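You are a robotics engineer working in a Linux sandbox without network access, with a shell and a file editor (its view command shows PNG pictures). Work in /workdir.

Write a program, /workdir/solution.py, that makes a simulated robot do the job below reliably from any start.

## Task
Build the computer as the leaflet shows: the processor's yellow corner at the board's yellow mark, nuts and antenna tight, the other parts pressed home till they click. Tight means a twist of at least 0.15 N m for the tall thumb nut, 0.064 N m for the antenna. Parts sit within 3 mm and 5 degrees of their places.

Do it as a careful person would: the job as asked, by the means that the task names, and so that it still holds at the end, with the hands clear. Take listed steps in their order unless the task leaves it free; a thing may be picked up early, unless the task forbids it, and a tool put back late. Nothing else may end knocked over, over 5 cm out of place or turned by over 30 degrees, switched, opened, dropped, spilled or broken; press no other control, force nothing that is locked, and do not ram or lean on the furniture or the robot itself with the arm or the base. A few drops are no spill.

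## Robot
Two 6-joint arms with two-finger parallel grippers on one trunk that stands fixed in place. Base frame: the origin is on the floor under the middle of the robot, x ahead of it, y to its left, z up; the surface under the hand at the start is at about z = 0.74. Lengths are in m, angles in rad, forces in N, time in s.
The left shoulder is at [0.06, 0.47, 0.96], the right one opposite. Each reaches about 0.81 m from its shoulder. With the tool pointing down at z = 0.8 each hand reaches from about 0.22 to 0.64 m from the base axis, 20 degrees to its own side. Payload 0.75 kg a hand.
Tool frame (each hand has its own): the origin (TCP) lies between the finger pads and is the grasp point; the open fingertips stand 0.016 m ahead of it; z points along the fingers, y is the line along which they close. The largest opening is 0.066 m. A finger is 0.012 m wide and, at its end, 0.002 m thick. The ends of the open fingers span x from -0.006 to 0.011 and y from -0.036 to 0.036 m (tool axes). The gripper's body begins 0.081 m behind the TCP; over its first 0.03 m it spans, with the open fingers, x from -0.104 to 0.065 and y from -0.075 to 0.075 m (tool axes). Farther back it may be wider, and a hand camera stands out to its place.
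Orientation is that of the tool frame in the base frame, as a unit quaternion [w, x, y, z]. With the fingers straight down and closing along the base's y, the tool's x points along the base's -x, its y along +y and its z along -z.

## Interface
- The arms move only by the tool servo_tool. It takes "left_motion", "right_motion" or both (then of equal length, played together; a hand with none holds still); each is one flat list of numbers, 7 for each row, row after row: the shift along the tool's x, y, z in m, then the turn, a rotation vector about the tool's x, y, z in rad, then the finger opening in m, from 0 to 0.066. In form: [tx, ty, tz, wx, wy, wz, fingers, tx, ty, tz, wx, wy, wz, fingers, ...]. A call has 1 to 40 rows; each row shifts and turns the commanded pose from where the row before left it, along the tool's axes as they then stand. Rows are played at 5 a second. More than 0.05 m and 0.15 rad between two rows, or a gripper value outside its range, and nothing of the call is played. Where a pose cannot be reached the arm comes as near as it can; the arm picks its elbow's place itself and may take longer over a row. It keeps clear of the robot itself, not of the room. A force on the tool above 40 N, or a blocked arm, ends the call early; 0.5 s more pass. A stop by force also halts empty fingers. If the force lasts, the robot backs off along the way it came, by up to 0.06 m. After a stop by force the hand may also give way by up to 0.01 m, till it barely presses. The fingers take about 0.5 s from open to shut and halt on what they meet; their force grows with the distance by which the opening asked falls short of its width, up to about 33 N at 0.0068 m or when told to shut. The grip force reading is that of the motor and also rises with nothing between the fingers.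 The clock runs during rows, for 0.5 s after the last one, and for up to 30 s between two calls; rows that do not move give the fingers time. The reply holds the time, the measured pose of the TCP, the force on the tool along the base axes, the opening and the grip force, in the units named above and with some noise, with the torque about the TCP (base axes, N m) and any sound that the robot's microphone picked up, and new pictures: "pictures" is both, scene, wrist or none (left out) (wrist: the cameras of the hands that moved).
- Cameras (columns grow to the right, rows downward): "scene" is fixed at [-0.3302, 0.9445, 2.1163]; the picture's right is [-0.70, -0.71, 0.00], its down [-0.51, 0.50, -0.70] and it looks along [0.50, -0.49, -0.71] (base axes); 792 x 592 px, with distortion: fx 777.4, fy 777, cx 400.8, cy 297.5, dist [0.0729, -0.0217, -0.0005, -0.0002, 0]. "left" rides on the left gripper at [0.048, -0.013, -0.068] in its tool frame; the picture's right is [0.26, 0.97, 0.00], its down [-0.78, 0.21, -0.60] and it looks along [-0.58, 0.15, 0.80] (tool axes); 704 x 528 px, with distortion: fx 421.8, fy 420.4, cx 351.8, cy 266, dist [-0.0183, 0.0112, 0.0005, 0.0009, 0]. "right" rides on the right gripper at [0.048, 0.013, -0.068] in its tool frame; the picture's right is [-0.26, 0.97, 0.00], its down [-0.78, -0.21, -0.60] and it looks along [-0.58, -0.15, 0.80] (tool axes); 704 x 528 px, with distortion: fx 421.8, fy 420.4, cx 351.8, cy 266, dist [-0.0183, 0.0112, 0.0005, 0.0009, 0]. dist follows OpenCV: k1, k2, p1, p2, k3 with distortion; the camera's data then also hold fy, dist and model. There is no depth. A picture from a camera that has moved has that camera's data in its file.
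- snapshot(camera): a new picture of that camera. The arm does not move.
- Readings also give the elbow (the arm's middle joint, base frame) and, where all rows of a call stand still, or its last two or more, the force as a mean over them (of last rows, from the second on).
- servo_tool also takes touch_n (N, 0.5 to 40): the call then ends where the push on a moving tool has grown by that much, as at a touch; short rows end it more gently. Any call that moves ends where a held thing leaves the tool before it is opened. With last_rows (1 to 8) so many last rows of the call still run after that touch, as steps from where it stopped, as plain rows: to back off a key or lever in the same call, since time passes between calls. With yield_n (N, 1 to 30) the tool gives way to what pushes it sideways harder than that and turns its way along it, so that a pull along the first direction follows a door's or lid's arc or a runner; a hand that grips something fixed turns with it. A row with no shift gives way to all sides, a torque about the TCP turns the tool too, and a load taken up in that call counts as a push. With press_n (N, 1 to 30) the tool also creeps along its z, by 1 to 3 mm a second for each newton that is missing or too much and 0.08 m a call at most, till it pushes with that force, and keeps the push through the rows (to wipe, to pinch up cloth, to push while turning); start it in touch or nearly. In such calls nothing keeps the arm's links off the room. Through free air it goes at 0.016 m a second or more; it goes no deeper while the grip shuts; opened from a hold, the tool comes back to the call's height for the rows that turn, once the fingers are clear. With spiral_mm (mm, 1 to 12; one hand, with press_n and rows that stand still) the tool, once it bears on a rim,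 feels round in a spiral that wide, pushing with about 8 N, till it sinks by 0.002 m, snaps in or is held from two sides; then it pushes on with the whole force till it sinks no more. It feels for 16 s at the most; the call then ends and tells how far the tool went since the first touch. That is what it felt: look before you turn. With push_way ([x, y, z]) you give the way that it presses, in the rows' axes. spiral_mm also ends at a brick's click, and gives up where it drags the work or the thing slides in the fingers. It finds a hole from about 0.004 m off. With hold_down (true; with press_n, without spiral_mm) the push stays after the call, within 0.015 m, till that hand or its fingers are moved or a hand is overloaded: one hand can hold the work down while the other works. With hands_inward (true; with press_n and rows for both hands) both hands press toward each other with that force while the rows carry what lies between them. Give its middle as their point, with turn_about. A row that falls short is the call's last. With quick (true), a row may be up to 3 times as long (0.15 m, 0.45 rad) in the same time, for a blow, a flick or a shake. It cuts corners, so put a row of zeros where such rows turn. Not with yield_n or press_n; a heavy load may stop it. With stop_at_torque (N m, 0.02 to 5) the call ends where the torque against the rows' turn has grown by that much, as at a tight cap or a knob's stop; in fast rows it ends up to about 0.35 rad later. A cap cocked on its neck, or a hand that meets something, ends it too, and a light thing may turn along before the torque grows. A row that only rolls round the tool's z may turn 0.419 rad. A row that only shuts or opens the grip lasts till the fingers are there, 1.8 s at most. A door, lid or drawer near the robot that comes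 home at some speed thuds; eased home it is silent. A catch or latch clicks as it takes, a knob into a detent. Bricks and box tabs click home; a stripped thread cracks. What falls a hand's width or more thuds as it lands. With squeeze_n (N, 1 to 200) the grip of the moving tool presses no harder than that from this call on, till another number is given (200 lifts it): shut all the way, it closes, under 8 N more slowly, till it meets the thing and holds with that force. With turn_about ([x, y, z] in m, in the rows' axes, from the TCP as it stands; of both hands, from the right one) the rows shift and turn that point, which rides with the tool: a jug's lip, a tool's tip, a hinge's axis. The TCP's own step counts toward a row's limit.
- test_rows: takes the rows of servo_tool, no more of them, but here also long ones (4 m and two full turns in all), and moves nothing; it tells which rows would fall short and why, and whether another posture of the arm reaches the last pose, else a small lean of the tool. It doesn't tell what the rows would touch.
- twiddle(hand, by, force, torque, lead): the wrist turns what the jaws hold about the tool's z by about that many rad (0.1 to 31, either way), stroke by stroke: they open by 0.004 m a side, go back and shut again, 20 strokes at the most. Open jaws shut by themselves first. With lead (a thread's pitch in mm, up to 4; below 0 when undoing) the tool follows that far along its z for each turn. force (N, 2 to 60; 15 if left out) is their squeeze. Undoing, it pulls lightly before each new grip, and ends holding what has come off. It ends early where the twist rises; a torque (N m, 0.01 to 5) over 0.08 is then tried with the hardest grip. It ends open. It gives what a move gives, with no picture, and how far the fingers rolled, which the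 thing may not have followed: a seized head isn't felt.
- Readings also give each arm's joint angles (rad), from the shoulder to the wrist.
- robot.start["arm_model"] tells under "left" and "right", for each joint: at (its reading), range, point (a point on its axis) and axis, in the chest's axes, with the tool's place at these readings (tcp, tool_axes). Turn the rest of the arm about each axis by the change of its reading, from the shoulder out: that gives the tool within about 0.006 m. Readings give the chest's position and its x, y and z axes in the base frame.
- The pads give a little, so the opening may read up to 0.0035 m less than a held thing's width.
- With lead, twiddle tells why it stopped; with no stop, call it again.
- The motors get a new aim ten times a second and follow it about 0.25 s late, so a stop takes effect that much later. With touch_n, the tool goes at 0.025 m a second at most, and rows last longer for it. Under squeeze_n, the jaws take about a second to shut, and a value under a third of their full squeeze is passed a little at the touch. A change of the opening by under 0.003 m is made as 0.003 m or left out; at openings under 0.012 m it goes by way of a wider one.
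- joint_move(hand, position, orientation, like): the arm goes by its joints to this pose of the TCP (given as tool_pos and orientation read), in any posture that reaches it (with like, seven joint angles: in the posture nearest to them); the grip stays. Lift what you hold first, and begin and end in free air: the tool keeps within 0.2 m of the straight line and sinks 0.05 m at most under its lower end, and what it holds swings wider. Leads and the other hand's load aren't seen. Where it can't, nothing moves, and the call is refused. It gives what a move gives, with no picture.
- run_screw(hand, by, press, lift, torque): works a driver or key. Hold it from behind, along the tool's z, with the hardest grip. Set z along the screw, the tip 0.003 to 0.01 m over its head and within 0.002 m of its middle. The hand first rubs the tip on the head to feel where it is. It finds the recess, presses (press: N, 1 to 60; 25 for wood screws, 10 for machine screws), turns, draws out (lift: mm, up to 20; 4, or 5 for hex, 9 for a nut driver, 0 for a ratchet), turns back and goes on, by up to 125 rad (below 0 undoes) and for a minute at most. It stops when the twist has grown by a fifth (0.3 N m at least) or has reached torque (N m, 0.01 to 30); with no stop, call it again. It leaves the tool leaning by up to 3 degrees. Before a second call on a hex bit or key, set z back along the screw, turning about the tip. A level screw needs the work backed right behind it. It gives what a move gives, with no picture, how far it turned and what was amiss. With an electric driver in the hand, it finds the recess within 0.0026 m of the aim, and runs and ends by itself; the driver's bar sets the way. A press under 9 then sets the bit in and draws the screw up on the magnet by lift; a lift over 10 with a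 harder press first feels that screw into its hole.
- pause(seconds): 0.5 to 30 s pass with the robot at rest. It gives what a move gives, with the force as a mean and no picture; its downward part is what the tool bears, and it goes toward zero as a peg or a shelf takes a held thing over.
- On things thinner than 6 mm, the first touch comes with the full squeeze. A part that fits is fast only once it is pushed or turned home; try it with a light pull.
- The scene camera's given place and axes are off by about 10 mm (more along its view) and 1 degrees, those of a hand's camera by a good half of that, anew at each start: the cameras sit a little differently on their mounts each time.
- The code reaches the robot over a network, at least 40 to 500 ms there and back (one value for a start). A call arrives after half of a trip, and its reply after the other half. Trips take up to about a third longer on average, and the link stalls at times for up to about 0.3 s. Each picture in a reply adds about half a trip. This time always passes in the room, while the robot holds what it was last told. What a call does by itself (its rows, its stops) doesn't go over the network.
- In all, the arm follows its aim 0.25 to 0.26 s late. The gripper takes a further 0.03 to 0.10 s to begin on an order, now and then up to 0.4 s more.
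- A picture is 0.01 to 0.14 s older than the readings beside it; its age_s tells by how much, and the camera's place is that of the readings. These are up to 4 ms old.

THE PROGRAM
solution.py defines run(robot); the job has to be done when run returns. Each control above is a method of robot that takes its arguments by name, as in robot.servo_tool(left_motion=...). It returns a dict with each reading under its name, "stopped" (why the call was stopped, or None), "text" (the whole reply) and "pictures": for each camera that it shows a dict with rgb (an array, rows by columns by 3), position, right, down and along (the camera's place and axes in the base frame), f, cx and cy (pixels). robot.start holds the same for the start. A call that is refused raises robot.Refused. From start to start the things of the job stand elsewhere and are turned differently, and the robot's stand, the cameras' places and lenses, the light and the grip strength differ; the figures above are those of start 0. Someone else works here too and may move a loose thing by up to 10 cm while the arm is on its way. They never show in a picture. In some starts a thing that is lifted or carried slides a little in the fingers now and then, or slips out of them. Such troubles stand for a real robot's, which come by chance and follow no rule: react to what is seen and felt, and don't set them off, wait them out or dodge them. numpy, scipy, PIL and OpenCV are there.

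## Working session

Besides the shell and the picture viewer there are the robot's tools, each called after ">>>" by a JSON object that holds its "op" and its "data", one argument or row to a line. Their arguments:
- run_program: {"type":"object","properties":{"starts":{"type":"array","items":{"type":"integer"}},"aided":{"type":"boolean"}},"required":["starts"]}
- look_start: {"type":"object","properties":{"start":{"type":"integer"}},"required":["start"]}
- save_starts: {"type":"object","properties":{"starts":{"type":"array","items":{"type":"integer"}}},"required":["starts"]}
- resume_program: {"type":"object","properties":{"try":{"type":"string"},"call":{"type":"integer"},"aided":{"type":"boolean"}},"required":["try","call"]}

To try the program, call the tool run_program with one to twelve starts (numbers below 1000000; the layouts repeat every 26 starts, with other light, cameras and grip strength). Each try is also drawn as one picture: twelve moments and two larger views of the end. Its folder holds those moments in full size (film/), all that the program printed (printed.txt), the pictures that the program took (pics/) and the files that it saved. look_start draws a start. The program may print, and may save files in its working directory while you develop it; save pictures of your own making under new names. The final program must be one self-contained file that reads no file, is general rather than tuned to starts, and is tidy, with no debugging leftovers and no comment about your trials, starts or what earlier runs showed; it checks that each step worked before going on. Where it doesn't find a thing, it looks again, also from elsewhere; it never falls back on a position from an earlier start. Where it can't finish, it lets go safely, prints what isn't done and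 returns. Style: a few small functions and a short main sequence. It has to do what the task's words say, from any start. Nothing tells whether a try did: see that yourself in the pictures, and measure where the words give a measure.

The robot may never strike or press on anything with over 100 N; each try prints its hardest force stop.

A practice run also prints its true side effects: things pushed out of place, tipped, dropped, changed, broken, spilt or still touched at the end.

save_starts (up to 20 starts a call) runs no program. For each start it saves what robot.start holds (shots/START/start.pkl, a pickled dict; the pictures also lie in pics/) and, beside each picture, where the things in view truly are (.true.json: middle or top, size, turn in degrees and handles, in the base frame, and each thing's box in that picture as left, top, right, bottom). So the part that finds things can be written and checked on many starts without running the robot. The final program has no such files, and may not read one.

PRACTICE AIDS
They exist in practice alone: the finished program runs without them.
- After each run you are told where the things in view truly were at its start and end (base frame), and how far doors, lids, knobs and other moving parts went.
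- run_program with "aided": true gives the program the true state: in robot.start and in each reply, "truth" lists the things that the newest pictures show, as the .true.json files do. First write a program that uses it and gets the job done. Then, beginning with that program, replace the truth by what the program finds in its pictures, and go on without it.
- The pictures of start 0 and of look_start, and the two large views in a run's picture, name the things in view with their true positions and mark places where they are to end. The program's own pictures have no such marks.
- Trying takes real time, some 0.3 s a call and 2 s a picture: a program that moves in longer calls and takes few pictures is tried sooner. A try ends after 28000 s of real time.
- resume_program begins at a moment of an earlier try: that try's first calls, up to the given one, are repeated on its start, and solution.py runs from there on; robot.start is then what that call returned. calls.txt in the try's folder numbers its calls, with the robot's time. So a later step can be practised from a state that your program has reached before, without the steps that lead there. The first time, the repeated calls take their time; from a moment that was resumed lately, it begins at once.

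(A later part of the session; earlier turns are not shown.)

```bash
cd /workdir && cat src/h_* src/i_*
```

```text
# ---------------------------------------------------------------- the desk and what is on it

class Failed(Exception):
    pass


class Hopeless(Exception):
    pass


class Lost(Failed):
    """A thing is not where it was thought to be."""

    def __init__(self, thing):
        super().__init__("I have lost the " + thing.name)
        self.thing = thing


class Thing(Body):
    """Something on the table that `arm` deals with, gripped `height` mm over its foot; it looks the same `turns` ways round."""

    def __init__(self, desk, name, solids, arm, turns=2, height=5):
        super().__init__(desk, name, solids)
        self.arm, self.turns, self.home = arm, turns, None
        self.height = height * MM
        self.section = np.concatenate([s.corners for s in solids if s.corners[:, 2].max() > self.height])
        self.width = np.ptp(self.section, axis=0)[:2].min()

    def root(self):
        """The rack or board that it stands in, or else itself."""
        return self.parent if isinstance(self.parent, Thing) else self

    def doubts(self):
        if self.parent is self.arm:
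            slight, slid = spread(np.array([4, 2, 4]), np.array([4, 7, 4])) / 10, spread(np.array([4, 0.5, 5]), np.array([1.5, 9, 1.5]))
            return [adjoint(inv(self.local)) @ doubt for doubt in (slight, slid)]
        return [planar(0.4, 0.2), planar(10, 5)] if self.parent is self.world.top else [spread(0.4, 0.7), spread(2.5, 4)]


class Part(Thing):
    """It goes to `seat` on the board, `depth` mm into it, where it clicks, lies loose or is screwed on with `twist`."""

    def __init__(self, desk, name, solids, arm, seat, depth, height, turns=2, rack=None, rest=(0, 0, 0), twist=0.0, clicks=True):
        super().__init__(desk, name, solids, arm, turns, height)
        self.seat, self.depth = shift(*np.multiply(seat[:3], MM)) @ turn(Z, seat[3] * DEG), depth * MM
        self.twist, self.clicks, self.done = twist, clicks and not twist, False
        self.origin, self.mounts = None, 0
        if rack:
            self.put(rack, shift(*np.multiply(rest[:3], MM)) @ turn(Z, rest[3] * DEG), spread(0.3, 0.4))


def kit(desk):
    """The racks, and the parts in the order of the leaflet."""
    left, right = desk.arms
    racks = chip_rack, sticks, drives, plugs, cards = [
        Thing(desk, "processor stand", pedestal(), left, 1, 2), Thing(desk, "memory rack", memory_rack(), left, 1),
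        Thing(desk, "drive rack", drive_rack(), right), Thing(desk, "holder", holder(), right, 1), Thing(desk, "card rack", card_rack(), right, 1)]
    parts = [Part(desk, "processor", processor(), left, (0, 0, 22.8, 0), 3, 2.9, 1, chip_rack, (0, 0, 16, 0), clicks=False),
             Part(desk, "cooler", cooler(), left, (0, 0, 29, 0), 14, 14, clicks=False),
             *[Part(desk, "thumb nut", nut(), left, (x, 0, 33, 0), 10, 27, 0, twist=0.15) for x in (STUD, -STUD)],
             Part(desk, "fan", fan(), left, (0, 0, 57, 0), 1, 4, 4)]
    for name, colour, slot_y, rack_y in (("white", WHITE, -58, -19), ("white", WHITE, 58, 57), ("red", RED, -81, -57), ("red", RED, 81, 19)):
        parts.append(Part(desk, name + " memory stick", memory(colour), left, (-2, slot_y, PCB, 0), 7, 21, 2, sticks, (0, rack_y, 5, 0)))
    parts += [Part(desk, "drive", drive(), right, (19.9, -151.4 + 15.5 * s, 10.6, 0), 22.3, 78, 2, drives, (0, 24 * s, 4, 0)) for s in (1, -1)]
    parts += [Part(desk, "flash stick", flash(), right, (-80.1, -155, 11, 0), 12, 32, 2, plugs, (0, 30, 4, 0)),
              Part(desk, "heat sink", heat_sink(), right, (-122, -96.1, PCB, 0), 2.6, 5),
              Part(desk, "antenna", antenna(), right, (-140.1, -155, 21, 0), 7, 40, 0, plugs, (0, -30, 15, 0), twist=0.064),
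              Part(desk, "graphics card", graphics_card(), right, (-90, 20, PCB, 0), 7, 52, 1, cards, (26, 0, 5, 0)),
              Part(desk, "sound card", sound_card(), right, (-150, 35, PCB, 0), 7, 32, 1, cards, (-36, 0, 5, 0))]
    return racks, parts


class Desk(World):
    def __init__(self, robot):
        super().__init__()
        self.robot, self.arms, self.gains, self.lenses, self.clicked = robot, [], {}, {}, False
        self.top = Body(self, "table")
        self.top.put(None, np.eye(4), adjoint(on_table(0.5, 0, 0)) @ spread(np.array([0, 0, 0.7]), np.array([0.05, 0.05, 0])))
        Body(self, "robot", [box((-300, 150), 600, (600, 775), DARK, False)]).put(None, np.eye(4), spread(0, 0))
        self.arms = self.left, self.right = Arm(self, "left"), Arm(self, "right")
        self.board = Thing(self, "board", board(), self.left, 1)
        self.racks, self.parts = kit(self)
        self.chip, self.chip_stand, self.holder = self.parts[0], self.racks[0], self.racks[3]

    def other(self, arm):
        return self.right if arm is self.left else self.left

    def call(self, name, **arguments):
        try:
            reply = getattr(self.robot, name)(**arguments)
        except self.robot.Refused as error:
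            raise Failed("a move was refused: " + str(error)) from error
        for arm in self.arms:
            arm.read(reply)
        self.clicked |= any(line.startswith("heard") and ("snap" in line or "click" in line) for line in reply["text"].splitlines())
        DEBUG_CALL(self, name, arguments, reply)
        for part in self.held():
            if part.arm.gap < max(part.width - 0.006, 0.002):
                part.put(self.top, part.pose(), planar(8, 8))
                raise Lost(part)
        return reply

    def held(self):
        return [part for part in self.parts if part.parent is part.arm]

    def standing(self):
        return [b for b in self.bodies if b.parent is self.top and b.known()]

    def view(self, arm, reply=None):
        """A picture of an arm's camera, in colours scaled so that the table shows its usual one."""
        camera, reply = arm.camera, reply or arm.play(rest=1, pictures="wrist")
        picture = reply["pictures"][camera.name]
        view = View(picture, camera.pose(), self.gains.get(camera, 1.0), camera)
        if camera not in self.gains:
            pixels = np.stack(np.meshgrid(*[np.arange(4, n, 8) for n in view.size]), -1).reshape(-1, 2)
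            x, y, _ = view.ground(pixels, 0).T
            colours = view.rgb[pixels[:, 1], pixels[:, 0]][(x > 0.2) & (x < 0.8) & (np.abs(y) < 0.65)]
            colours = colours[colours.sum(1) > 0.7 * np.percentile(colours.sum(1), 85)]
            self.gains[camera] = np.array(TABLE) / np.median(colours, 0)
            view.rgb *= np.float32(self.gains[camera])
        self.lenses[camera] = view
        return view


# ---------------------------------------------------------------- finding things

def look(arm, *bodies):
    """Fits bodies to a new picture of the arm's camera; gives the fit of the last."""
    view = arm.world.view(arm)
    return [arm.world.fit(view, body) for body in bodies][-1]


def apart(shape, T, other, place):
    """The gap between the footprints of two shapes; below zero where they overlap."""
    gaps = []
    for a, b, between in ((shape, other, inv(T) @ place), (other, shape, inv(place) @ T)):
        corners = apply(between, b.corners)[:, :2]
        gaps += [*(corners.min(0) - a.high[:2]), *(a.low[:2] - corners.max(0))]
    return max(gaps)


def elbow_room(thing, T, but=None):
    return min([apart(thing.shape, T, b.shape, b.pose()) for b in thing.world.standing() if b not in (thing, but)], default=1.0)


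def yellow_corner(view, chip):
    """The quarter turns that bring the processor's yellow corner to where a picture shows it."""
    quarters = [turn(Z, k * np.pi / 2) for k in range(4)]
    marks = np.array([apply(inv(view.camera.pose()) @ chip.pose() @ T, np.array([-11.5, 11.5, 6]) * MM) for T in quarters])
    DEBUG_SAY("yellow", view.sample(view.pixels(marks), 1.0) @ (1, 1, -2))
    return quarters[np.argmax(view.sample(view.pixels(marks), 1.0) @ (1, 1, -2))]


def recognise(view, thing):
    """Searches a whole picture for a thing, by its colours and then by its edges."""
    desk, shape, trials = thing.world, thing.whole(), []
    view.T = view.camera.pose()
    scene, doubt = desk.scene(), planar(30 if thing is desk.board else 8, 8)
    for score, T in spot(view, shape, np.arange(0, 360 / (thing.turns or 360), 15) * DEG, scene, 4):
        if score > 0.5 and elbow_room(thing, T) > -0.012 and Edges(view, [(shape, T)] + scene).count > 0.7 * Edges(view, [(shape, T)], margin=-300).count:
            thing.put(desk.top, T, doubt)
            trials.append((desk.measure(view, thing, spread(0, 0))[0], score, T))
    DEBUG_SAY("recognise", thing.name, [(round(a, 2), round(float(b), 2), T[:2, 3], round(yaw_of(T) / DEG)) for a, b, T in trials])
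    share, score, T = max(trials, key=lambda trial: trial[0] + trial[1], default=(0, 0, None))
    thing.put(desk.top, T, doubt)
    if share < 0.55 or share + score < 1.25 or not desk.fit(view, thing, [spread(0, 0)]):
        thing.local = None
    elif thing in (desk.chip, desk.chip_stand):
        thing.put(desk.top, thing.local @ yellow_corner(view, desk.chip), doubt)
        desk.fit(view, thing)
    thing.home = thing.local


def overviews(arm, points):
    """Takes pictures of these places on the table from high up, then again from other angles, and fits what is known."""
    for distance, elevation, skip in ((0.36, 65, 0), (0.3, 55, 3), (0.3, 75, 5)):
        for x, y in points:
            poses = list(lookouts(arm, np.array([x, y, TABLE_Z]), [distance, distance - 0.04], [elevation, elevation - 12]))
            if poses:
                travel(arm, poses[skip % len(poses)])
                view = arm.world.view(arm)
                for thing in arm.world.standing():
                    arm.world.fit(view, thing, [planar(0.4, 0.2)], 0.55)
                yield view


def find(arm, things, points):
    for thing in things:
        thing.local = None
    for view in overviews(arm, points):
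        for thing in things:
            if not thing.known():
                recognise(view, thing)
        if all(thing.known() for thing in things):
            return
    raise Hopeless("I cannot find the " + ", ".join(thing.name for thing in things if not thing.known()))


def find_again(thing):
    """Searches round a thing's last place. Where someone has moved it, its home has moved along."""
    desk, last, home = thing.world, thing.pose(), thing.home
    arm, (x, y) = desk.other(thing.arm) if len(thing.arm.family()) > 1 else thing.arm, last[:2, 3]
    find(arm, [thing], [(x, y), (x - 0.08, y + 0.05), (x + 0.06, y - 0.05)])
    if not isinstance(thing, Part):
        thing.home = thing.local @ inv(last) @ home


def calibrate(arm):
    """Learns how a hand's camera sits from how it shows the fingers; starts anew where a second picture does not agree."""
    desk, mount = arm.world, arm.camera.local
    desk.fit(desk.view(arm, desk.robot.start), arm)
    park(arm)
    arm.fingers(0.025)
    for least in (0.55, 0.6, 0.5, 0.35):
        if look(arm, arm) > least:
            return arm.fingers(OPEN)
        arm.camera.put(arm, mount, MOUNT)
        arm.roll(arm.q[5] + 0.6, rest=1)
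    raise Hopeless("the " + arm.name + " camera does not show the fingers")


def survey(desk):
    """Learns what the joints are off by from the board, and where everything stands."""
    find(desk.left, [desk.board], [(0.55, 0.08), (0.45, 0.0), (0.65, 0.1)])
    for arm in desk.arms:
        list(itertools.islice(overviews(arm, [apply(desk.board.pose(), (-0.06, -0.03, 0))[:2]]), 3))
        things = [t for t in desk.racks + desk.parts if t.arm is arm and t.root() is t]
        points = [(0.45, 0.3), (0.68, 0.3), (0.58, 0.48), (0.35, 0.15)]
        find(arm, sorted(things, key=lambda thing: -thing.width), [(x, y * arm.sign) for x, y in points])
        park(arm)
```

```bash
cd /workdir && cat src/j_*
```

```text
# ---------------------------------------------------------------- taking and moving things

TIP = np.array([3.6, 0, 17.6]) * MM
BENDS = {"graphics card": 0.33, "cooler": 0.1}


def pinch(point, heading, lean):
    """The tool's pose with the lowest corner of its fingertips at a point."""
    return shift(*point) @ shift(z=5 * MM * abs(np.sin(lean))) @ pointing(heading, lean) @ shift(*-TIP)


def up(T, height):
    return shift(z=height) @ T


def hang(part, parent, doubt):
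    part.put(parent, inv(parent.pose()) @ part.pose(), doubt)


def grips(thing, at_end=False):
    """The poses of the tool, in a thing's frame, that hold it across its narrow way, with their lean."""
    for heading in np.arange(0, 360, 90 if thing.turns else 30) * DEG:
        along, across, _ = (thing.section @ rot(Z * heading)).T
        if np.ptp(across) < thing.width + MM:
            point = rot(Z * heading) @ ((along.min() + 7 * MM) * at_end, (across.min() + across.max()) / 2, thing.height)
            for lean in np.arange(-35, 66, 5) * DEG:
                yield pinch(point, heading, lean) @ shift(TIP[0] * (not thing.turns)), lean


def seats(part):
    count = part.turns or 12
    return [part.seat @ turn(Z, 2 * np.pi * k / count) for k in range(count)]


def strain(arm, T, lift, bend=0.0):
    """Grows as the arm nears the ends of its joints at a pose or over it; infinite beyond them. `bend` is kept spare in the elbow."""
    q = np.array([arm.angles(T), arm.angles(up(T, lift))])
    spare = np.minimum(q - LIMITS[0] - bend * np.eye(6)[2], LIMITS[1] - q).min(0)
    return np.sum(np.maximum(0, 1 - spare / 0.6) ** 2) + 0.05 * abs(q[0, 5]) if spare.min() > 0 else np.inf


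def plan(part):
    """The best grip and seat with which the arm has reach and room at both ends, or None."""
    arm, board, options = part.arm, part.world.board, []
    for grip, lean in grips(part):
        cost = strain(arm, part.pose() @ grip, 0.05, BENDS.get(part.name, 0)) + lean ** 2
        options += [(cost + strain(arm, board.pose() @ seat @ grip, 0.05), grip, seat) for seat in seats(part) if cost < np.inf]
    room = options and Clearance(arm, [part], min(OPEN, part.width + 0.012))
    for cost, grip, seat in sorted(options, key=lambda option: option[0]):
        if cost < np.inf and min(room(arm.angles(T @ grip)) for T in (part.pose(), board.pose() @ seat)) > -2 * MM:
            return grip, seat


def reach_for(thing, grip, opening):
    """Brings the open fingers round a thing, to the pose `grip` in its frame, looking on the way."""
    arm, root = thing.arm, thing.root()
    tip = apply(thing.pose() @ grip, TIP)[2]
    rise = apply(thing.pose(), thing.shape.high)[2] - tip
    arm.grip = OPEN
    travel(arm, up(thing.pose() @ grip, apply(root.pose(), root.whole().high)[2] - tip + 0.03))
    if not look(arm, root):
        raise Lost(root)
    arm.grip = min(OPEN, opening)
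    arm.glide(up(thing.pose() @ grip, rise + 0.008))
    view = arm.world.view(arm)
    if not arm.world.fit(view, root):
        raise Lost(root)
    if thing is not root:
        arm.world.fit(view, thing, [spread(0.5, 1.0)], 0.5)
    arm.steer(up(thing.pose() @ grip, rise + 0.006), TIP, 1.0 * MM, 3 * MM)
    arm.glide(up(thing.pose() @ grip, 1 * MM), 0.006)
    arm.steer(thing.pose() @ grip, TIP, 0.8 * MM, 0.7 * MM)
    DEBUG_SAY("at grip", show(inv(thing.pose() @ grip) @ arm.pose()))


def shut_on(thing, least, most):
    thing.arm.fingers(0)
    thing.arm.play(rest=2)
    st("shut", thing.arm)
    if not least < thing.arm.gap < most:
        raise Failed("the fingers have missed the " + thing.name)


def pick(part, grip):
    """Takes a part and lifts it. The processor goes by its lid: the fingertips first settle on the ledge round it."""
    arm, by_lid = part.arm, part is part.world.chip
    reach_for(part, up(grip, 2 * MM * by_lid), part.width + 0.018)
    if by_lid:
        arm.fingers(part.width + 2.5 * MM)
        st("narrow", arm)
        arm.bear(part.pose() @ grip, 1.5, TIP)
        DEBUG_SAY("on ledge", show(inv(part.pose() @ grip) @ arm.pose()))
    shut_on(part, part.width - 4.5 * MM, part.width + 1.2 * MM)
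    held = moved(grip, twist_of(inv(part.pose() @ grip) @ arm.pose()) * (1, 0, not by_lid, 0, 1, 0))
    part.put(arm, inv(held), adjoint(held) @ spread(np.array([1.0, 0.5, 1.0]), np.array([1, 1.5, 1])))
    arm.glide(up(arm.pose(), 0.04), 0.005)


def drag(thing, hold, goal):
    """Takes a thing along over the table, the tool at `hold` in its frame; the command runs ahead till it follows."""
    arm, target = thing.arm, goal @ hold
    course = (target - arm.pose())[:3, 3]
    for count in range(25):
        step = twist_of(inv(arm.pose()) @ target)
        if (target - arm.pose())[:3, 3] @ course < 0.004 * norm(course) and abs(yaw_of(target @ inv(arm.pose()))) < 4 * DEG:
            break
        step[:3] /= max(1, norm(step[:3]) / 0.025)
        step[3:] /= max(1, norm(step[3:]) / 0.15)
        ahead = moved(arm.pose(), step)
        ahead[2, 3] = target[2, 3]
        aim = arm.q + arm.lag
        path = np.linspace(aim, aim + arm.angles(ahead) - arm.q, 6)[1:] if count else arm.rows_to([arm.angles(ahead)], 0.006)
        if arm.play(path, rest=1, touching=True)["stopped"]:
            break
        st("drag", arm)
    arm.bear(arm.pose())
    there = arm.pose() @ inv(hold)
    thing.put(thing.world.top, on_table(*there[:2, 3], yaw_of(there)), planar(4, 3))


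def slide(thing, handle, goal, grip, width, skew=0.0):
    """Draws a thing to a goal by a handle; fingers that come `skew` to the handle turn it as they shut."""
    arm, point = thing.arm, apply(grip, TIP)
    reach_for(handle, shift(*point) @ turn(Z, skew) @ shift(*-point) @ grip, width + 0.018 + 0.04 * abs(skew))
    shut_on(handle, EMPTY, width + 6 * MM)
    drag(thing, inv(thing.pose()) @ handle.pose() @ grip, goal)
    arm.fingers(width + 0.014)
    arm.glide(up(arm.pose(), thing.whole().high[2] - point[2] + 0.02))
    if not look(arm, thing):
        raise Lost(thing)
    DEBUG_SAY("slid", thing.name, show(inv(goal) @ thing.pose()), "from home", show(inv(thing.home) @ thing.pose()))


def move(thing, goal):
    """Slides a light thing to a goal, by the best hold on it or on the nearest card in it."""
    arm, options = thing.arm, []
    handle = thing if thing.width < OPEN else thing.family()[-1]
    for (grip, lean), cost in [(grip, 0.3 * at_end) for at_end in (0, 1) for grip in grips(handle, at_end)]:
        point = apply(grip, TIP)
        cost += lean ** 2 + strain(arm, goal @ inv(thing.pose()) @ handle.pose() @ grip, 0.05)
        for skew in np.array([0, 10, -10, 16, -16, 25, -25]) * DEG if cost < np.inf else ():
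            T = handle.pose() @ shift(*point) @ turn(Z, skew) @ shift(*-point) @ grip
            options.append((cost + strain(arm, T, 0.05) + 6 * skew ** 2, T, grip, skew))
    for cost, T, grip, skew in sorted(options, key=lambda option: option[0]):
        if cost < np.inf and Clearance(arm, gap=min(OPEN, handle.width + 0.018 + 0.04 * abs(skew)))(arm.angles(T)) > 1.5 * MM:
            DEBUG_SAY("move", thing.name, cost, show(grip @ turn(Y, np.pi)), skew / DEG, show(inv(thing.home) @ goal))
            return slide(thing, handle, goal, grip, handle.width, skew)
    raise Failed("I cannot get hold of the " + thing.name)


def astray(thing, T):
    """How far a pose is from a thing's home; 1 is as far as it may be left."""
    return norm([norm((T - thing.home)[:2, 3]) / 0.045, wrap(yaw_of(T) - yaw_of(thing.home)) / (26 * DEG)], 8)


def way(thing, goal):
    return [moved(thing.pose(), twist_of(inv(thing.pose()) @ goal) * k / 6) for k in range(1, 7)]


def slides(thing, goal, but=None):
    """Tells whether a thing gets to a goal without meeting others."""
    least = min(0.008, elbow_room(thing, thing.pose(), but) - 0.002)
    return all(elbow_room(thing, T, but) > least for T in way(thing, goal))


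def places(thing, xs, ys, angles):
    """Poses round a thing's home, the nearest first."""
    goals = [shift(x, y) @ thing.home @ turn(Z, angle * DEG) for x, y, angle in itertools.product(xs, ys, angles)]
    return sorted(goals, key=lambda T: astray(thing, T))


def bring_near(part):
    """Slides a part, or its rack, to where the arm can take it; with its last part a rack goes back as far as it can."""
    root = part.root()

    def within_reach(T, spare):
        here, found = root.local, True
        for slack in (-5 * DEG, 5 * DEG):
            root.local = shift(spare) @ T @ turn(Z, slack)
            found = found and plan(part)
        root.local = here
        return found

    if root is part.world.board or plan(part) and not (root.family()[1:] == [part] and root is not part.world.holder and astray(root, root.pose()) > 1):
        return
    for spare in (0.035, 0.012) if root is part else [0.012]:
        for goal in places(root, np.arange(0, -0.13, -0.02), (0, 0.03 * part.arm.sign), range(-60, 61, 6)):
            if slides(root, goal) and within_reach(goal, spare):
                return move(root, goal)


def handy(desk, T):
    """Tells whether the hands can point straight down at the seats of a board that lies at T."""
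    return all(part.arm.angles(up(T @ part.seat, 0.085) @ pointing(0))[2] > 0.72 for part in desk.parts if part.twist or part.name == "heat sink")


def draw_board(desk):
    """Pulls the board near by the rib of its long card slot, along the way for which the holder has to yield least."""
    board, holder, options = desk.board, desk.holder, []
    if handy(desk, shift(-0.012) @ board.pose()):
        return
    asides = [holder.pose()] + [T for T in places(holder, (0, -0.015, 0.015), np.arange(0, -0.15, -0.004), (0, 12, -12)) if slides(holder, T)]
    for y, angle in itertools.product((0, 0.01, 0.02, 0.03), (0, -5, -10, -14)):
        for goal in (shift(x, y) @ board.pose() @ turn(Z, angle * DEG) for x in np.arange(0, -0.3, -0.01)):
            if handy(desk, goal):
                break
        path = way(board, goal)
        aside = next((T for T in asides if all(apart(board.shape, B, holder.shape, T) > 0.006 for B in path[::-1])), asides[0])
        cost = max(astray(holder, aside), 0.7) + 2 * y - 0.015 * angle + 3 * max(0, 0.4 - goal[0, 3])
        options.append((cost + 9 * (not slides(board, goal, holder)), goal, aside))
    cost, goal, aside = min(options, key=lambda option: option[0])
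    if norm((aside - holder.pose())[:3, 3]) > 0.005:
        move(holder, aside)
        park(desk.right)
    slide(board, board, goal, pinch((-0.09, -0.021, (PCB + 1.5) * MM), -np.pi / 2, 0.5), 0.009)
```

```bash
cd /workdir && cat src/k_* src/l_*; cat dev/debug.py dev/make.py dev/xa.py dev/xb.py dev/ed.py
```

```text
# ---------------------------------------------------------------- putting parts in

PITCH, FRICTION = 1 * MM, 0.06


def over(part, height):
    """The tool's pose with the part that far over its seat."""
    return up(part.world.board.pose() @ part.seat, height) @ inv(part.local)


def offset(part):
    return inv(part.world.board.pose() @ part.seat) @ part.pose()


def inspect(part):
    """Looks at a part and the board with both hands' cameras; gives the part's height over its seat."""
    desk, shares, boards = part.world, [0.0], []
    before = offset(part)
    for arm in (desk.other(part.arm), part.arm):
        if norm((arm.camera.pose() - part.pose())[:3, 3]) < 0.35:
            view = desk.view(arm)
            boards.append(desk.fit(view, desk.board))
            shares.append(desk.fit(view, part, part.doubts()[:1 if max(shares) > 0.6 else 2]))
    DEBUG_SEEN(part, part.seat, before, boards + shares[1:])
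    if not any(boards):
        raise Lost(desk.board)
    if not any(shares):
        raise Failed("I have lost sight of the " + part.name)
    return offset(part)[2, 3]


def inside(part):
    """Tells whether a part that was set down has gone below the rim of its seat."""
    height, aside = inspect(part), norm(offset(part)[:2, 3])
    if part.depth > 4 * MM:
        return height < part.depth - 1.5 * MM
    return height < part.depth - 1.2 * MM or part.clicks and aside < 0.8 * MM or part.world.clicked


def enter(part, attempt):
    """Lines the held part up with its seat and lowers it in; where it lands on the rim, feels for the way in."""
    arm, foot = part.arm, part.local[:3, 3]
    arm.glide(over(part, part.depth + 0.004), 0.006)
    for height in (2.5 * MM, 1.5 * MM):
        inspect(part)
        arm.steer(over(part, part.depth + height), foot, 0.35 * MM, 0.8 * MM)
    arm.bear(over(part, max(0, part.depth - 5 * MM)), 3, foot)
    if inside(part):
        return True
    if norm(offset(part)[:2, 3]) > 2 * MM or part is part.world.chip or not attempt and not part.clicks:
        return False
    arm.play(rest=10, press_n=9, spiral_mm=2 + attempt / 3, push_way=[float(v) for v in -arm.pose()[2, :3]])
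    return inside(part)


def press(part):
    """Pushes a part down its seat, and harder and harder till it clicks; tells whether it is home."""
    arm, foot = part.arm, part.local[:3, 3]
    for _ in range(6):
        if offset(part)[2, 3] > 7 * MM:
            arm.bear(over(part, offset(part)[2, 3] - 5 * MM), 4, foot)
            inspect(part)
    for force in (5, 11, 17, 22, 27, 32) if part.clicks else [5]:
        if not part.world.clicked:
            arm.bear(over(part, 0), force, foot)
            st("press %d" % force, arm)
    return part.world.clicked if part.clicks else inspect(part) < 1.5 * MM


def regrip(part):
    """Opens, winds the wrist back and grips a screwed part again, round its axis."""
    arm, top = part.arm, part.pose() @ shift(z=part.height + TIP[2]) @ pointing(0)

    def centre(within):
        arm.steer(top @ turn(Z, yaw_of(inv(top) @ arm.pose())) @ shift(-MM), TIP * Z, within, 1.6 * within)

    arm.bear(arm.pose())
    arm.fingers(part.width + 0.01)
    centre(2.5 * MM)
    arm.roll(-2.7, rest=1)
    centre(0.6 * MM)
    arm.fingers(0)


def tighten(part):
    """Turns on in small steps; tells whether the wrist felt more than the twist that is needed."""
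    arm, felt = part.arm, [0.0, 0.0]
    while len(felt) < 12 and sorted(felt)[-2] < 1.2 * part.twist + FRICTION and arm.gap > part.width - 3 * MM:
        reply = arm.roll(arm.q[5] + arm.lag[5] + 0.45 * part.twist, rest=3, touching=True)
        felt.append(-links(arm.shoulder, arm.q)[0][:3, 2] @ reply[arm.name + "_torque"])
    DEBUG_SAY("twists", np.round(felt, 2), arm.gap)
    return sorted(felt)[-2] > part.twist + FRICTION


def screw(part):
    """Runs a part down its thread, stroke by stroke and slowly toward the end, until the wrist feels the twist that it needs."""
    arm, height, stalled, limit = part.arm, offset(part)[2, 3], False, max(0.7 * part.twist, 0.07)
    park(arm.world.other(arm))
    for _ in range(20):
        part.put(arm.world.board, up(part.seat, height), spread(0.5, 0.5))
        regrip(part)
        start, reply = arm.q[5], arm.roll(2.7, 0.145 if stalled or height < 2 * MM else 0.4, stop_at_torque=limit, rest=1)
        height = max(0.0, height - (arm.q[5] - start) / (2 * np.pi) * PITCH)
        DEBUG_SAY("stroke", arm.q[5] - start, height, arm.gap, true_of(arm.world, part)[:1])
        tight = reply["stopped"] and stalled and arm.q[5] - start < 2 and (limit > part.twist or tighten(part))
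        if arm.gap < part.width - 4 * MM:
            raise Failed("the fingers have slipped off the " + part.name)
        if tight:
            return part.put(arm.world.board, part.seat, spread(0.5, 0.5))
        stalled = bool(reply["stopped"])
    raise Failed("the " + part.name + " does not get tight")


def let_go(part, onto):
    arm = part.arm
    arm.bear(arm.pose())
    hang(part, onto, spread(0.7, 1))
    arm.fingers(min(OPEN, part.width + 0.012))
    arm.glide(up(arm.pose(), part.shape.high[2] - part.height + 0.02))


def mount(part):
    """Carries the held part to its seat and, with the other hand's camera watching, puts it in."""
    arm, desk = part.arm, part.world
    travel(arm, over(part, part.depth + 0.025))
    watch(desk.other(arm), part, up(desk.board.pose() @ part.seat, part.depth), 3 * part.mounts)
    part.mounts += 1
    inspect(part)
    desk.clicked = False
    if not any(enter(part, attempt) and (part.twist or press(part)) for attempt in range(5)):
        raise Failed("the " + part.name + " does not go in")


def release(part):
    """Lets go of a part in its seat; one that neither clicked nor was screwed on has to be seen lying flat."""
    part.done = part.clicks or bool(part.twist)
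    let_go(part, part.world.board)
    if inspect(part) > 2.6 * MM and not part.done:
        raise Failed("the " + part.name + " does not lie flat")
    part.done = True


# ---------------------------------------------------------------- the job

def fetch(part):
    """Takes a part up; one that is already on its thread is only reached for."""
    park(part.world.other(part.arm))
    bring_near(part)
    found = plan(part)
    if not found:
        raise Failed("I cannot reach the " + part.name)
    grip, part.seat = found
    DEBUG_SAY("plan", show(grip @ turn(Y, np.pi)), yaw_of(part.seat) / DEG, *[part.arm.angles(T @ grip).round(2) for T in (part.pose(), part.world.board.pose() @ part.seat)])
    if part.twist and part.parent is part.world.board:
        return reach_for(part, grip, part.width + 0.018)
    part.origin = part.pose()
    pick(part, grip)
    DEBUG_KEEP(part.world, "picked", part)


def install(part):
    if not part.done:
        if part.parent is not part.arm:
            fetch(part)
        if part.parent is part.arm:
            mount(part)
        if part.twist:
            screw(part)
        release(part)
    DEBUG_KEEP(part.world, "placed", part)


def withdraw(arm):
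    """Stops pushing, opens an empty hand and lifts the hand a little."""
    arm.bear(arm.pose())
    if len(arm.family()) == 1 and arm.gap > EMPTY:
        arm.fingers(min(OPEN, arm.gap + 0.014))
    arm.play(arm.rows_to([raised(arm, arm.q, min(arm.pose()[2, 3] + 0.05, 1.0))], 0.008))


def persist(desk, step, *arguments):
    """Does a step; after a mishap, gets the hands clear, looks again and starts the step anew."""
    mishap = None
    for _ in range(6):
        try:
            for arm in desk.arms if mishap else ():
                withdraw(arm)
            if isinstance(mishap, Lost):
                find_again(mishap.thing)
            return step(*arguments)
        except Failed as error:
            DEBUG_TELL("mishap", error)
            DEBUG_KEEP(desk, "mishap")
            mishap = error
    raise mishap


def hands_off(desk):
    """Sets a part that is still held down where it came from, and takes the hands out of the way."""
    for arm in desk.arms:
        withdraw(arm)
    for part in desk.held():
        place = part.origin @ inv(part.local)
        travel(part.arm, up(place, 0.04))
        part.arm.steer(up(place, 0.02), part.local[:3, 3])
        part.arm.bear(place, 2, part.local[:3, 3])
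        let_go(part, desk.top)
    for arm in desk.arms:
        park(arm)


def build(desk):
    for part in desk.parts:
        DEBUG_SAY("=====", part.name)
        persist(desk, install, part)


def run(robot):
    desk = Desk(robot)
    try:
        for arm in desk.arms:
            persist(desk, calibrate, arm)
        persist(desk, survey, desk)
        DEBUG_KEEP(desk, "surveyed")
        persist(desk, draw_board, desk)
        DEBUG_KEEP(desk, "drawn")
        build(desk)
    except (Failed, Hopeless) as error:
        tell("Stopped:", error)
    try:
        persist(desk, hands_off, desk)
    except (Failed, Hopeless) as error:
        tell("The hands are not clear:", error)
    left = [part.name for part in desk.parts if not part.done]
    tell("Not done: " + ", ".join(left) if left else "The computer is built.")
import pickle, time, traceback
np.set_printoptions(precision=3, suppress=True, linewidth=200)
def F(x): return x
import builtins
def print(*a):
    with open('say.txt','a') as f: builtins.print(*a,file=f)
def tell(*a): print(*a);builtins.print(*a)
class DBG: calls=0; log=[]; fits=[]; steer=False; fit=True; t0=time.process_time(); shots=0; clock=0; say=True; truth={}
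def DEBUG_SAY(*a):
    if DBG.say: print('   .',*[round(float(x),4) if isinstance(x,(float,np.floating)) else x for x in a])
def DEBUG_STEER(arm,e):
    if DBG.steer: print('   steer',(e[:3]*1e3).round(1),(e[3:]/DEG).round(1),((arm.q-getattr(arm,'q0',arm.q))*1e3).round(),(arm.lag*1e3).round());arm.q0=arm.q
def DEBUG_CALL(desk,name,args,reply):
    DBG.calls+=1;DBG.clock=reply.get('clock');DBG.shots+=len(reply.get('pictures') or {})
    known=('clock','left_','right_','left joints','right joints','chest')
    extra=[l for l in reply['text'].split('\n') if l and not l.startswith(known)]
    DBG.truth.update({(x['name'],tuple(x['centre'])):(DBG.calls,x) for x in things(reply)});extra=[l for l in extra if not l.startswith(('truth','stops so far')) and l!='heard: fake click' and l!=reply['stopped']]
    if extra or reply['stopped']: print('  !',DBG.calls,name,{k:v for k,v in args.items() if 'motion' not in k},reply['stopped'],extra)
    DBG.log.append(dict(n=DBG.calls,name=name,args=args,r={k:v for k,v in reply.items() if k!='pictures'},q=[a.q for a in desk.arms],lag=[a.lag for a in desk.arms],err=[a.errors for a in desk.arms]))
def DEBUG(view,scene,body,share,count,u):
    if not hasattr(view,'n'): view.n=DBG.calls
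    if DBG.fit: print('   .','fit',view.n,view.camera.name,body.name,round(share,2),count,'u',round(norm(u),1),(twist_of(inv(body.pose())@scene[0][1])/np.repeat([MM,DEG],3)).round(1))
    DBG.fits.append(dict(n=view.n,cam=view.camera.name,name=body.name,T=view.T,B=scene[0][1],share=share,count=count))
    if getattr(DBG,'draw',True):
        im=np.clip(view.rgb[...,::-1],0,255).astype(np.uint8).copy();e=Edges(view,scene,5,1500)
        if e.count:
            px,_=e.flow(view,inv(view.T)@scene[0][1]);d,g=e.match(view,px,2.5)
            for p,dd,gg in zip(px,d,g): cv2.circle(im,tuple(int(v) for v in np.round(p*16)),12,(0,255,255) if gg>.4 and abs(dd)<.8 else (255,0,255) if gg>.4 else (0,0,255),-1,cv2.LINE_AA,4)
        cv2.putText(im,f'{view.n} {view.camera.name} {body.name} {share:.2f} {count}',(4,520),0,.6,(0,255,0),2)
        cv2.imwrite(f'f{view.n:04d}_{len(DBG.fits):03d}_{body.name.replace(" ","_")}.jpg',im,[1,88])
def dump(): pickle.dump(dict(log=DBG.log,fits=DBG.fits),open('log.pkl','wb'));tell('calls',DBG.calls,'pictures',DBG.shots,'clock',DBG.clock,'cpu',round(time.process_time()-DBG.t0))
def keep(desk,tag=''):
    B=desk.bodies;plain=lambda v:v is None or isinstance(v,(int,float,bool,np.ndarray,np.floating))
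    skip=('section','depth','height','width','turns','sign','twist','clicks')
    st=dict(start=DBG.start,calls=DBG.calls,cov=desk.cov,gains={B.index(k):v for k,v in desk.gains.items()},
      bodies=[(b.parent and B.index(b.parent),{k:v for k,v in vars(b).items() if plain(v) and k not in skip and k not in('parent','shape')}) for b in B])
    pickle.dump(st,open(f'k{DBG.calls}.pkl','wb'));print('== kept',DBG.calls,tag,'t',DBG.clock)
def restore(robot):
    import base64,zlib,types
    st=pickle.loads(zlib.decompress(base64.b85decode(STATE)));DBG.start=st['start'];DBG.calls=st['calls']+(st['calls']==62)
    desk=Desk(types.SimpleNamespace(start=st['start']));desk.robot=robot;B=desk.bodies;desk.cov=st['cov'];desk.gains={B[k]:v for k,v in st['gains'].items()}
    for b,(p,d) in zip(B,st['bodies']): b.parent=None if p is None else B[p];vars(b).update(d)
    for a in desk.arms: a.shape=Shape(hand(a.gap));desk.lenses[a.camera]=View({**st['start']['pictures'][a.name],'rgb':np.zeros((528,704,3))},np.eye(4))
    return desk
def begin(robot):
    DBG.start={**{k:v for k,v in robot.start.items() if k!='truth'},'pictures':{c:{k:v for k,v in p.items() if k!='rgb'} for c,p in robot.start['pictures'].items()}}
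def show(T): return (twist_of(T)/np.repeat([MM,DEG],3)).round(1)
def st(tag,arm): print(tag,'#',DBG.calls,'p',(arm.pose()[:3,3]*1e3).round(1),'lag',(arm.lag*1e3).round(),'F',arm.force,'gap',round(arm.gap*1e3,1))
def DEBUG_SNAP(r): DBG.calls+=1;return r
def things(r):
    t=r.get('truth') or [];return t['things'] if isinstance(t,dict) else t
def true_of(desk,part):
    c=apply(part.pose(),(part.shape.low+part.shape.high)/2);g=[x for n,x in DBG.truth.values() if part.name.split()[-1] in x['name'] and n>=DBG.calls-1]
    if not g: return '',''
    x=min(g,key=lambda x:norm(c-x['centre']));return 'true z %.0f'%(x['foot_top_z'][0]*1e3-740),((c-x['centre'])*1e3).round(1),x['tilt']
def DEBUG_SEEN(part,seat,before,shares): print('  >',DBG.calls,show(before),show(offset(part)),np.round(shares,2),'F',part.arm.force,*true_of(part.world,part))
def DEBUG_KEEP(desk,tag,part=None):
    if part and tag=='placed' and getattr(part,'told',0): return
    if part and tag=='placed': part.told=1
    keep(desk,tag+' '+(part.name if part else ''))
def census(desk,truth):
    out=[]
    for p in desk.parts:
        if not p.known(): out.append(p.name[:4]+':?');continue
        c=apply(p.pose(),(p.shape.low+p.shape.high)/2);x=min([x for x in truth if p.name in x['name']] or truth,key=lambda x:norm(c-x['centre']))
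        out.append('%.0f/%.0f'%(norm((c-x['centre'])[:2])*1e3,wrap(yaw_of(p.pose())-(x['yaw']+90)*DEG,2*np.pi/(p.turns or 360))/DEG))
    return ' '.join(out)
def DEBUG_TELL(*a): tell(DBG.calls,*a)
"make.py [experiment.py ...] [state.pkl]: writes solution.py from src, the debug hooks and an experiment"
import sys,os,base64,zlib
src=''.join(open('/workdir/src/'+f).read() for f in sorted(os.listdir('/workdir/src')) if f.endswith('.py'))
a=src.index('# ----')
src=src[:a]+open('/workdir/dev/debug.py').read()+src[a:]+'\nSTATE=None\n'
for f in sys.argv[1:]: src+='\nSTATE=%r\n'%base64.b85encode(zlib.compress(open(f,'rb').read())) if f.endswith('.pkl') else '\n'+open(f).read()
src+='''
_run=run
def run(robot):
    try:
        if not STATE: begin(robot)
        _run(robot)
    except Exception: print(traceback.format_exc());tell(traceback.format_exc()[-300:])
    finally: dump()
'''
open('/workdir/solution.py','w').write(src)
def build(desk):
    for part in desk.parts:
        DEBUG_SAY("=====", part.name)
        try: persist(desk, install, part)
        except (Failed, Hopeless) as e:
            tell('SKIP',part.name,e)
            if part in desk.parts[:2]: raise
            persist(desk,hands_off,desk)
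def run(robot):
    desk=restore(robot)
    build(desk)
    for arm in desk.arms: park(arm)
def sub(f,a,b):
    import glob
    f=glob.glob('/workdir/src/'+f+'*')[0];s=open(f).read();assert a in s,(f,a);open(f,'w').write(s.replace(a,b,1))
def between(f,a,b,new):
    import glob
    f=glob.glob('/workdir/src/'+f+'*')[0];s=open(f).read();i=s.index(a);j=s.index(b,i+1) if b else len(s);open(f,'w').write(s[:i]+new+s[j:])
```

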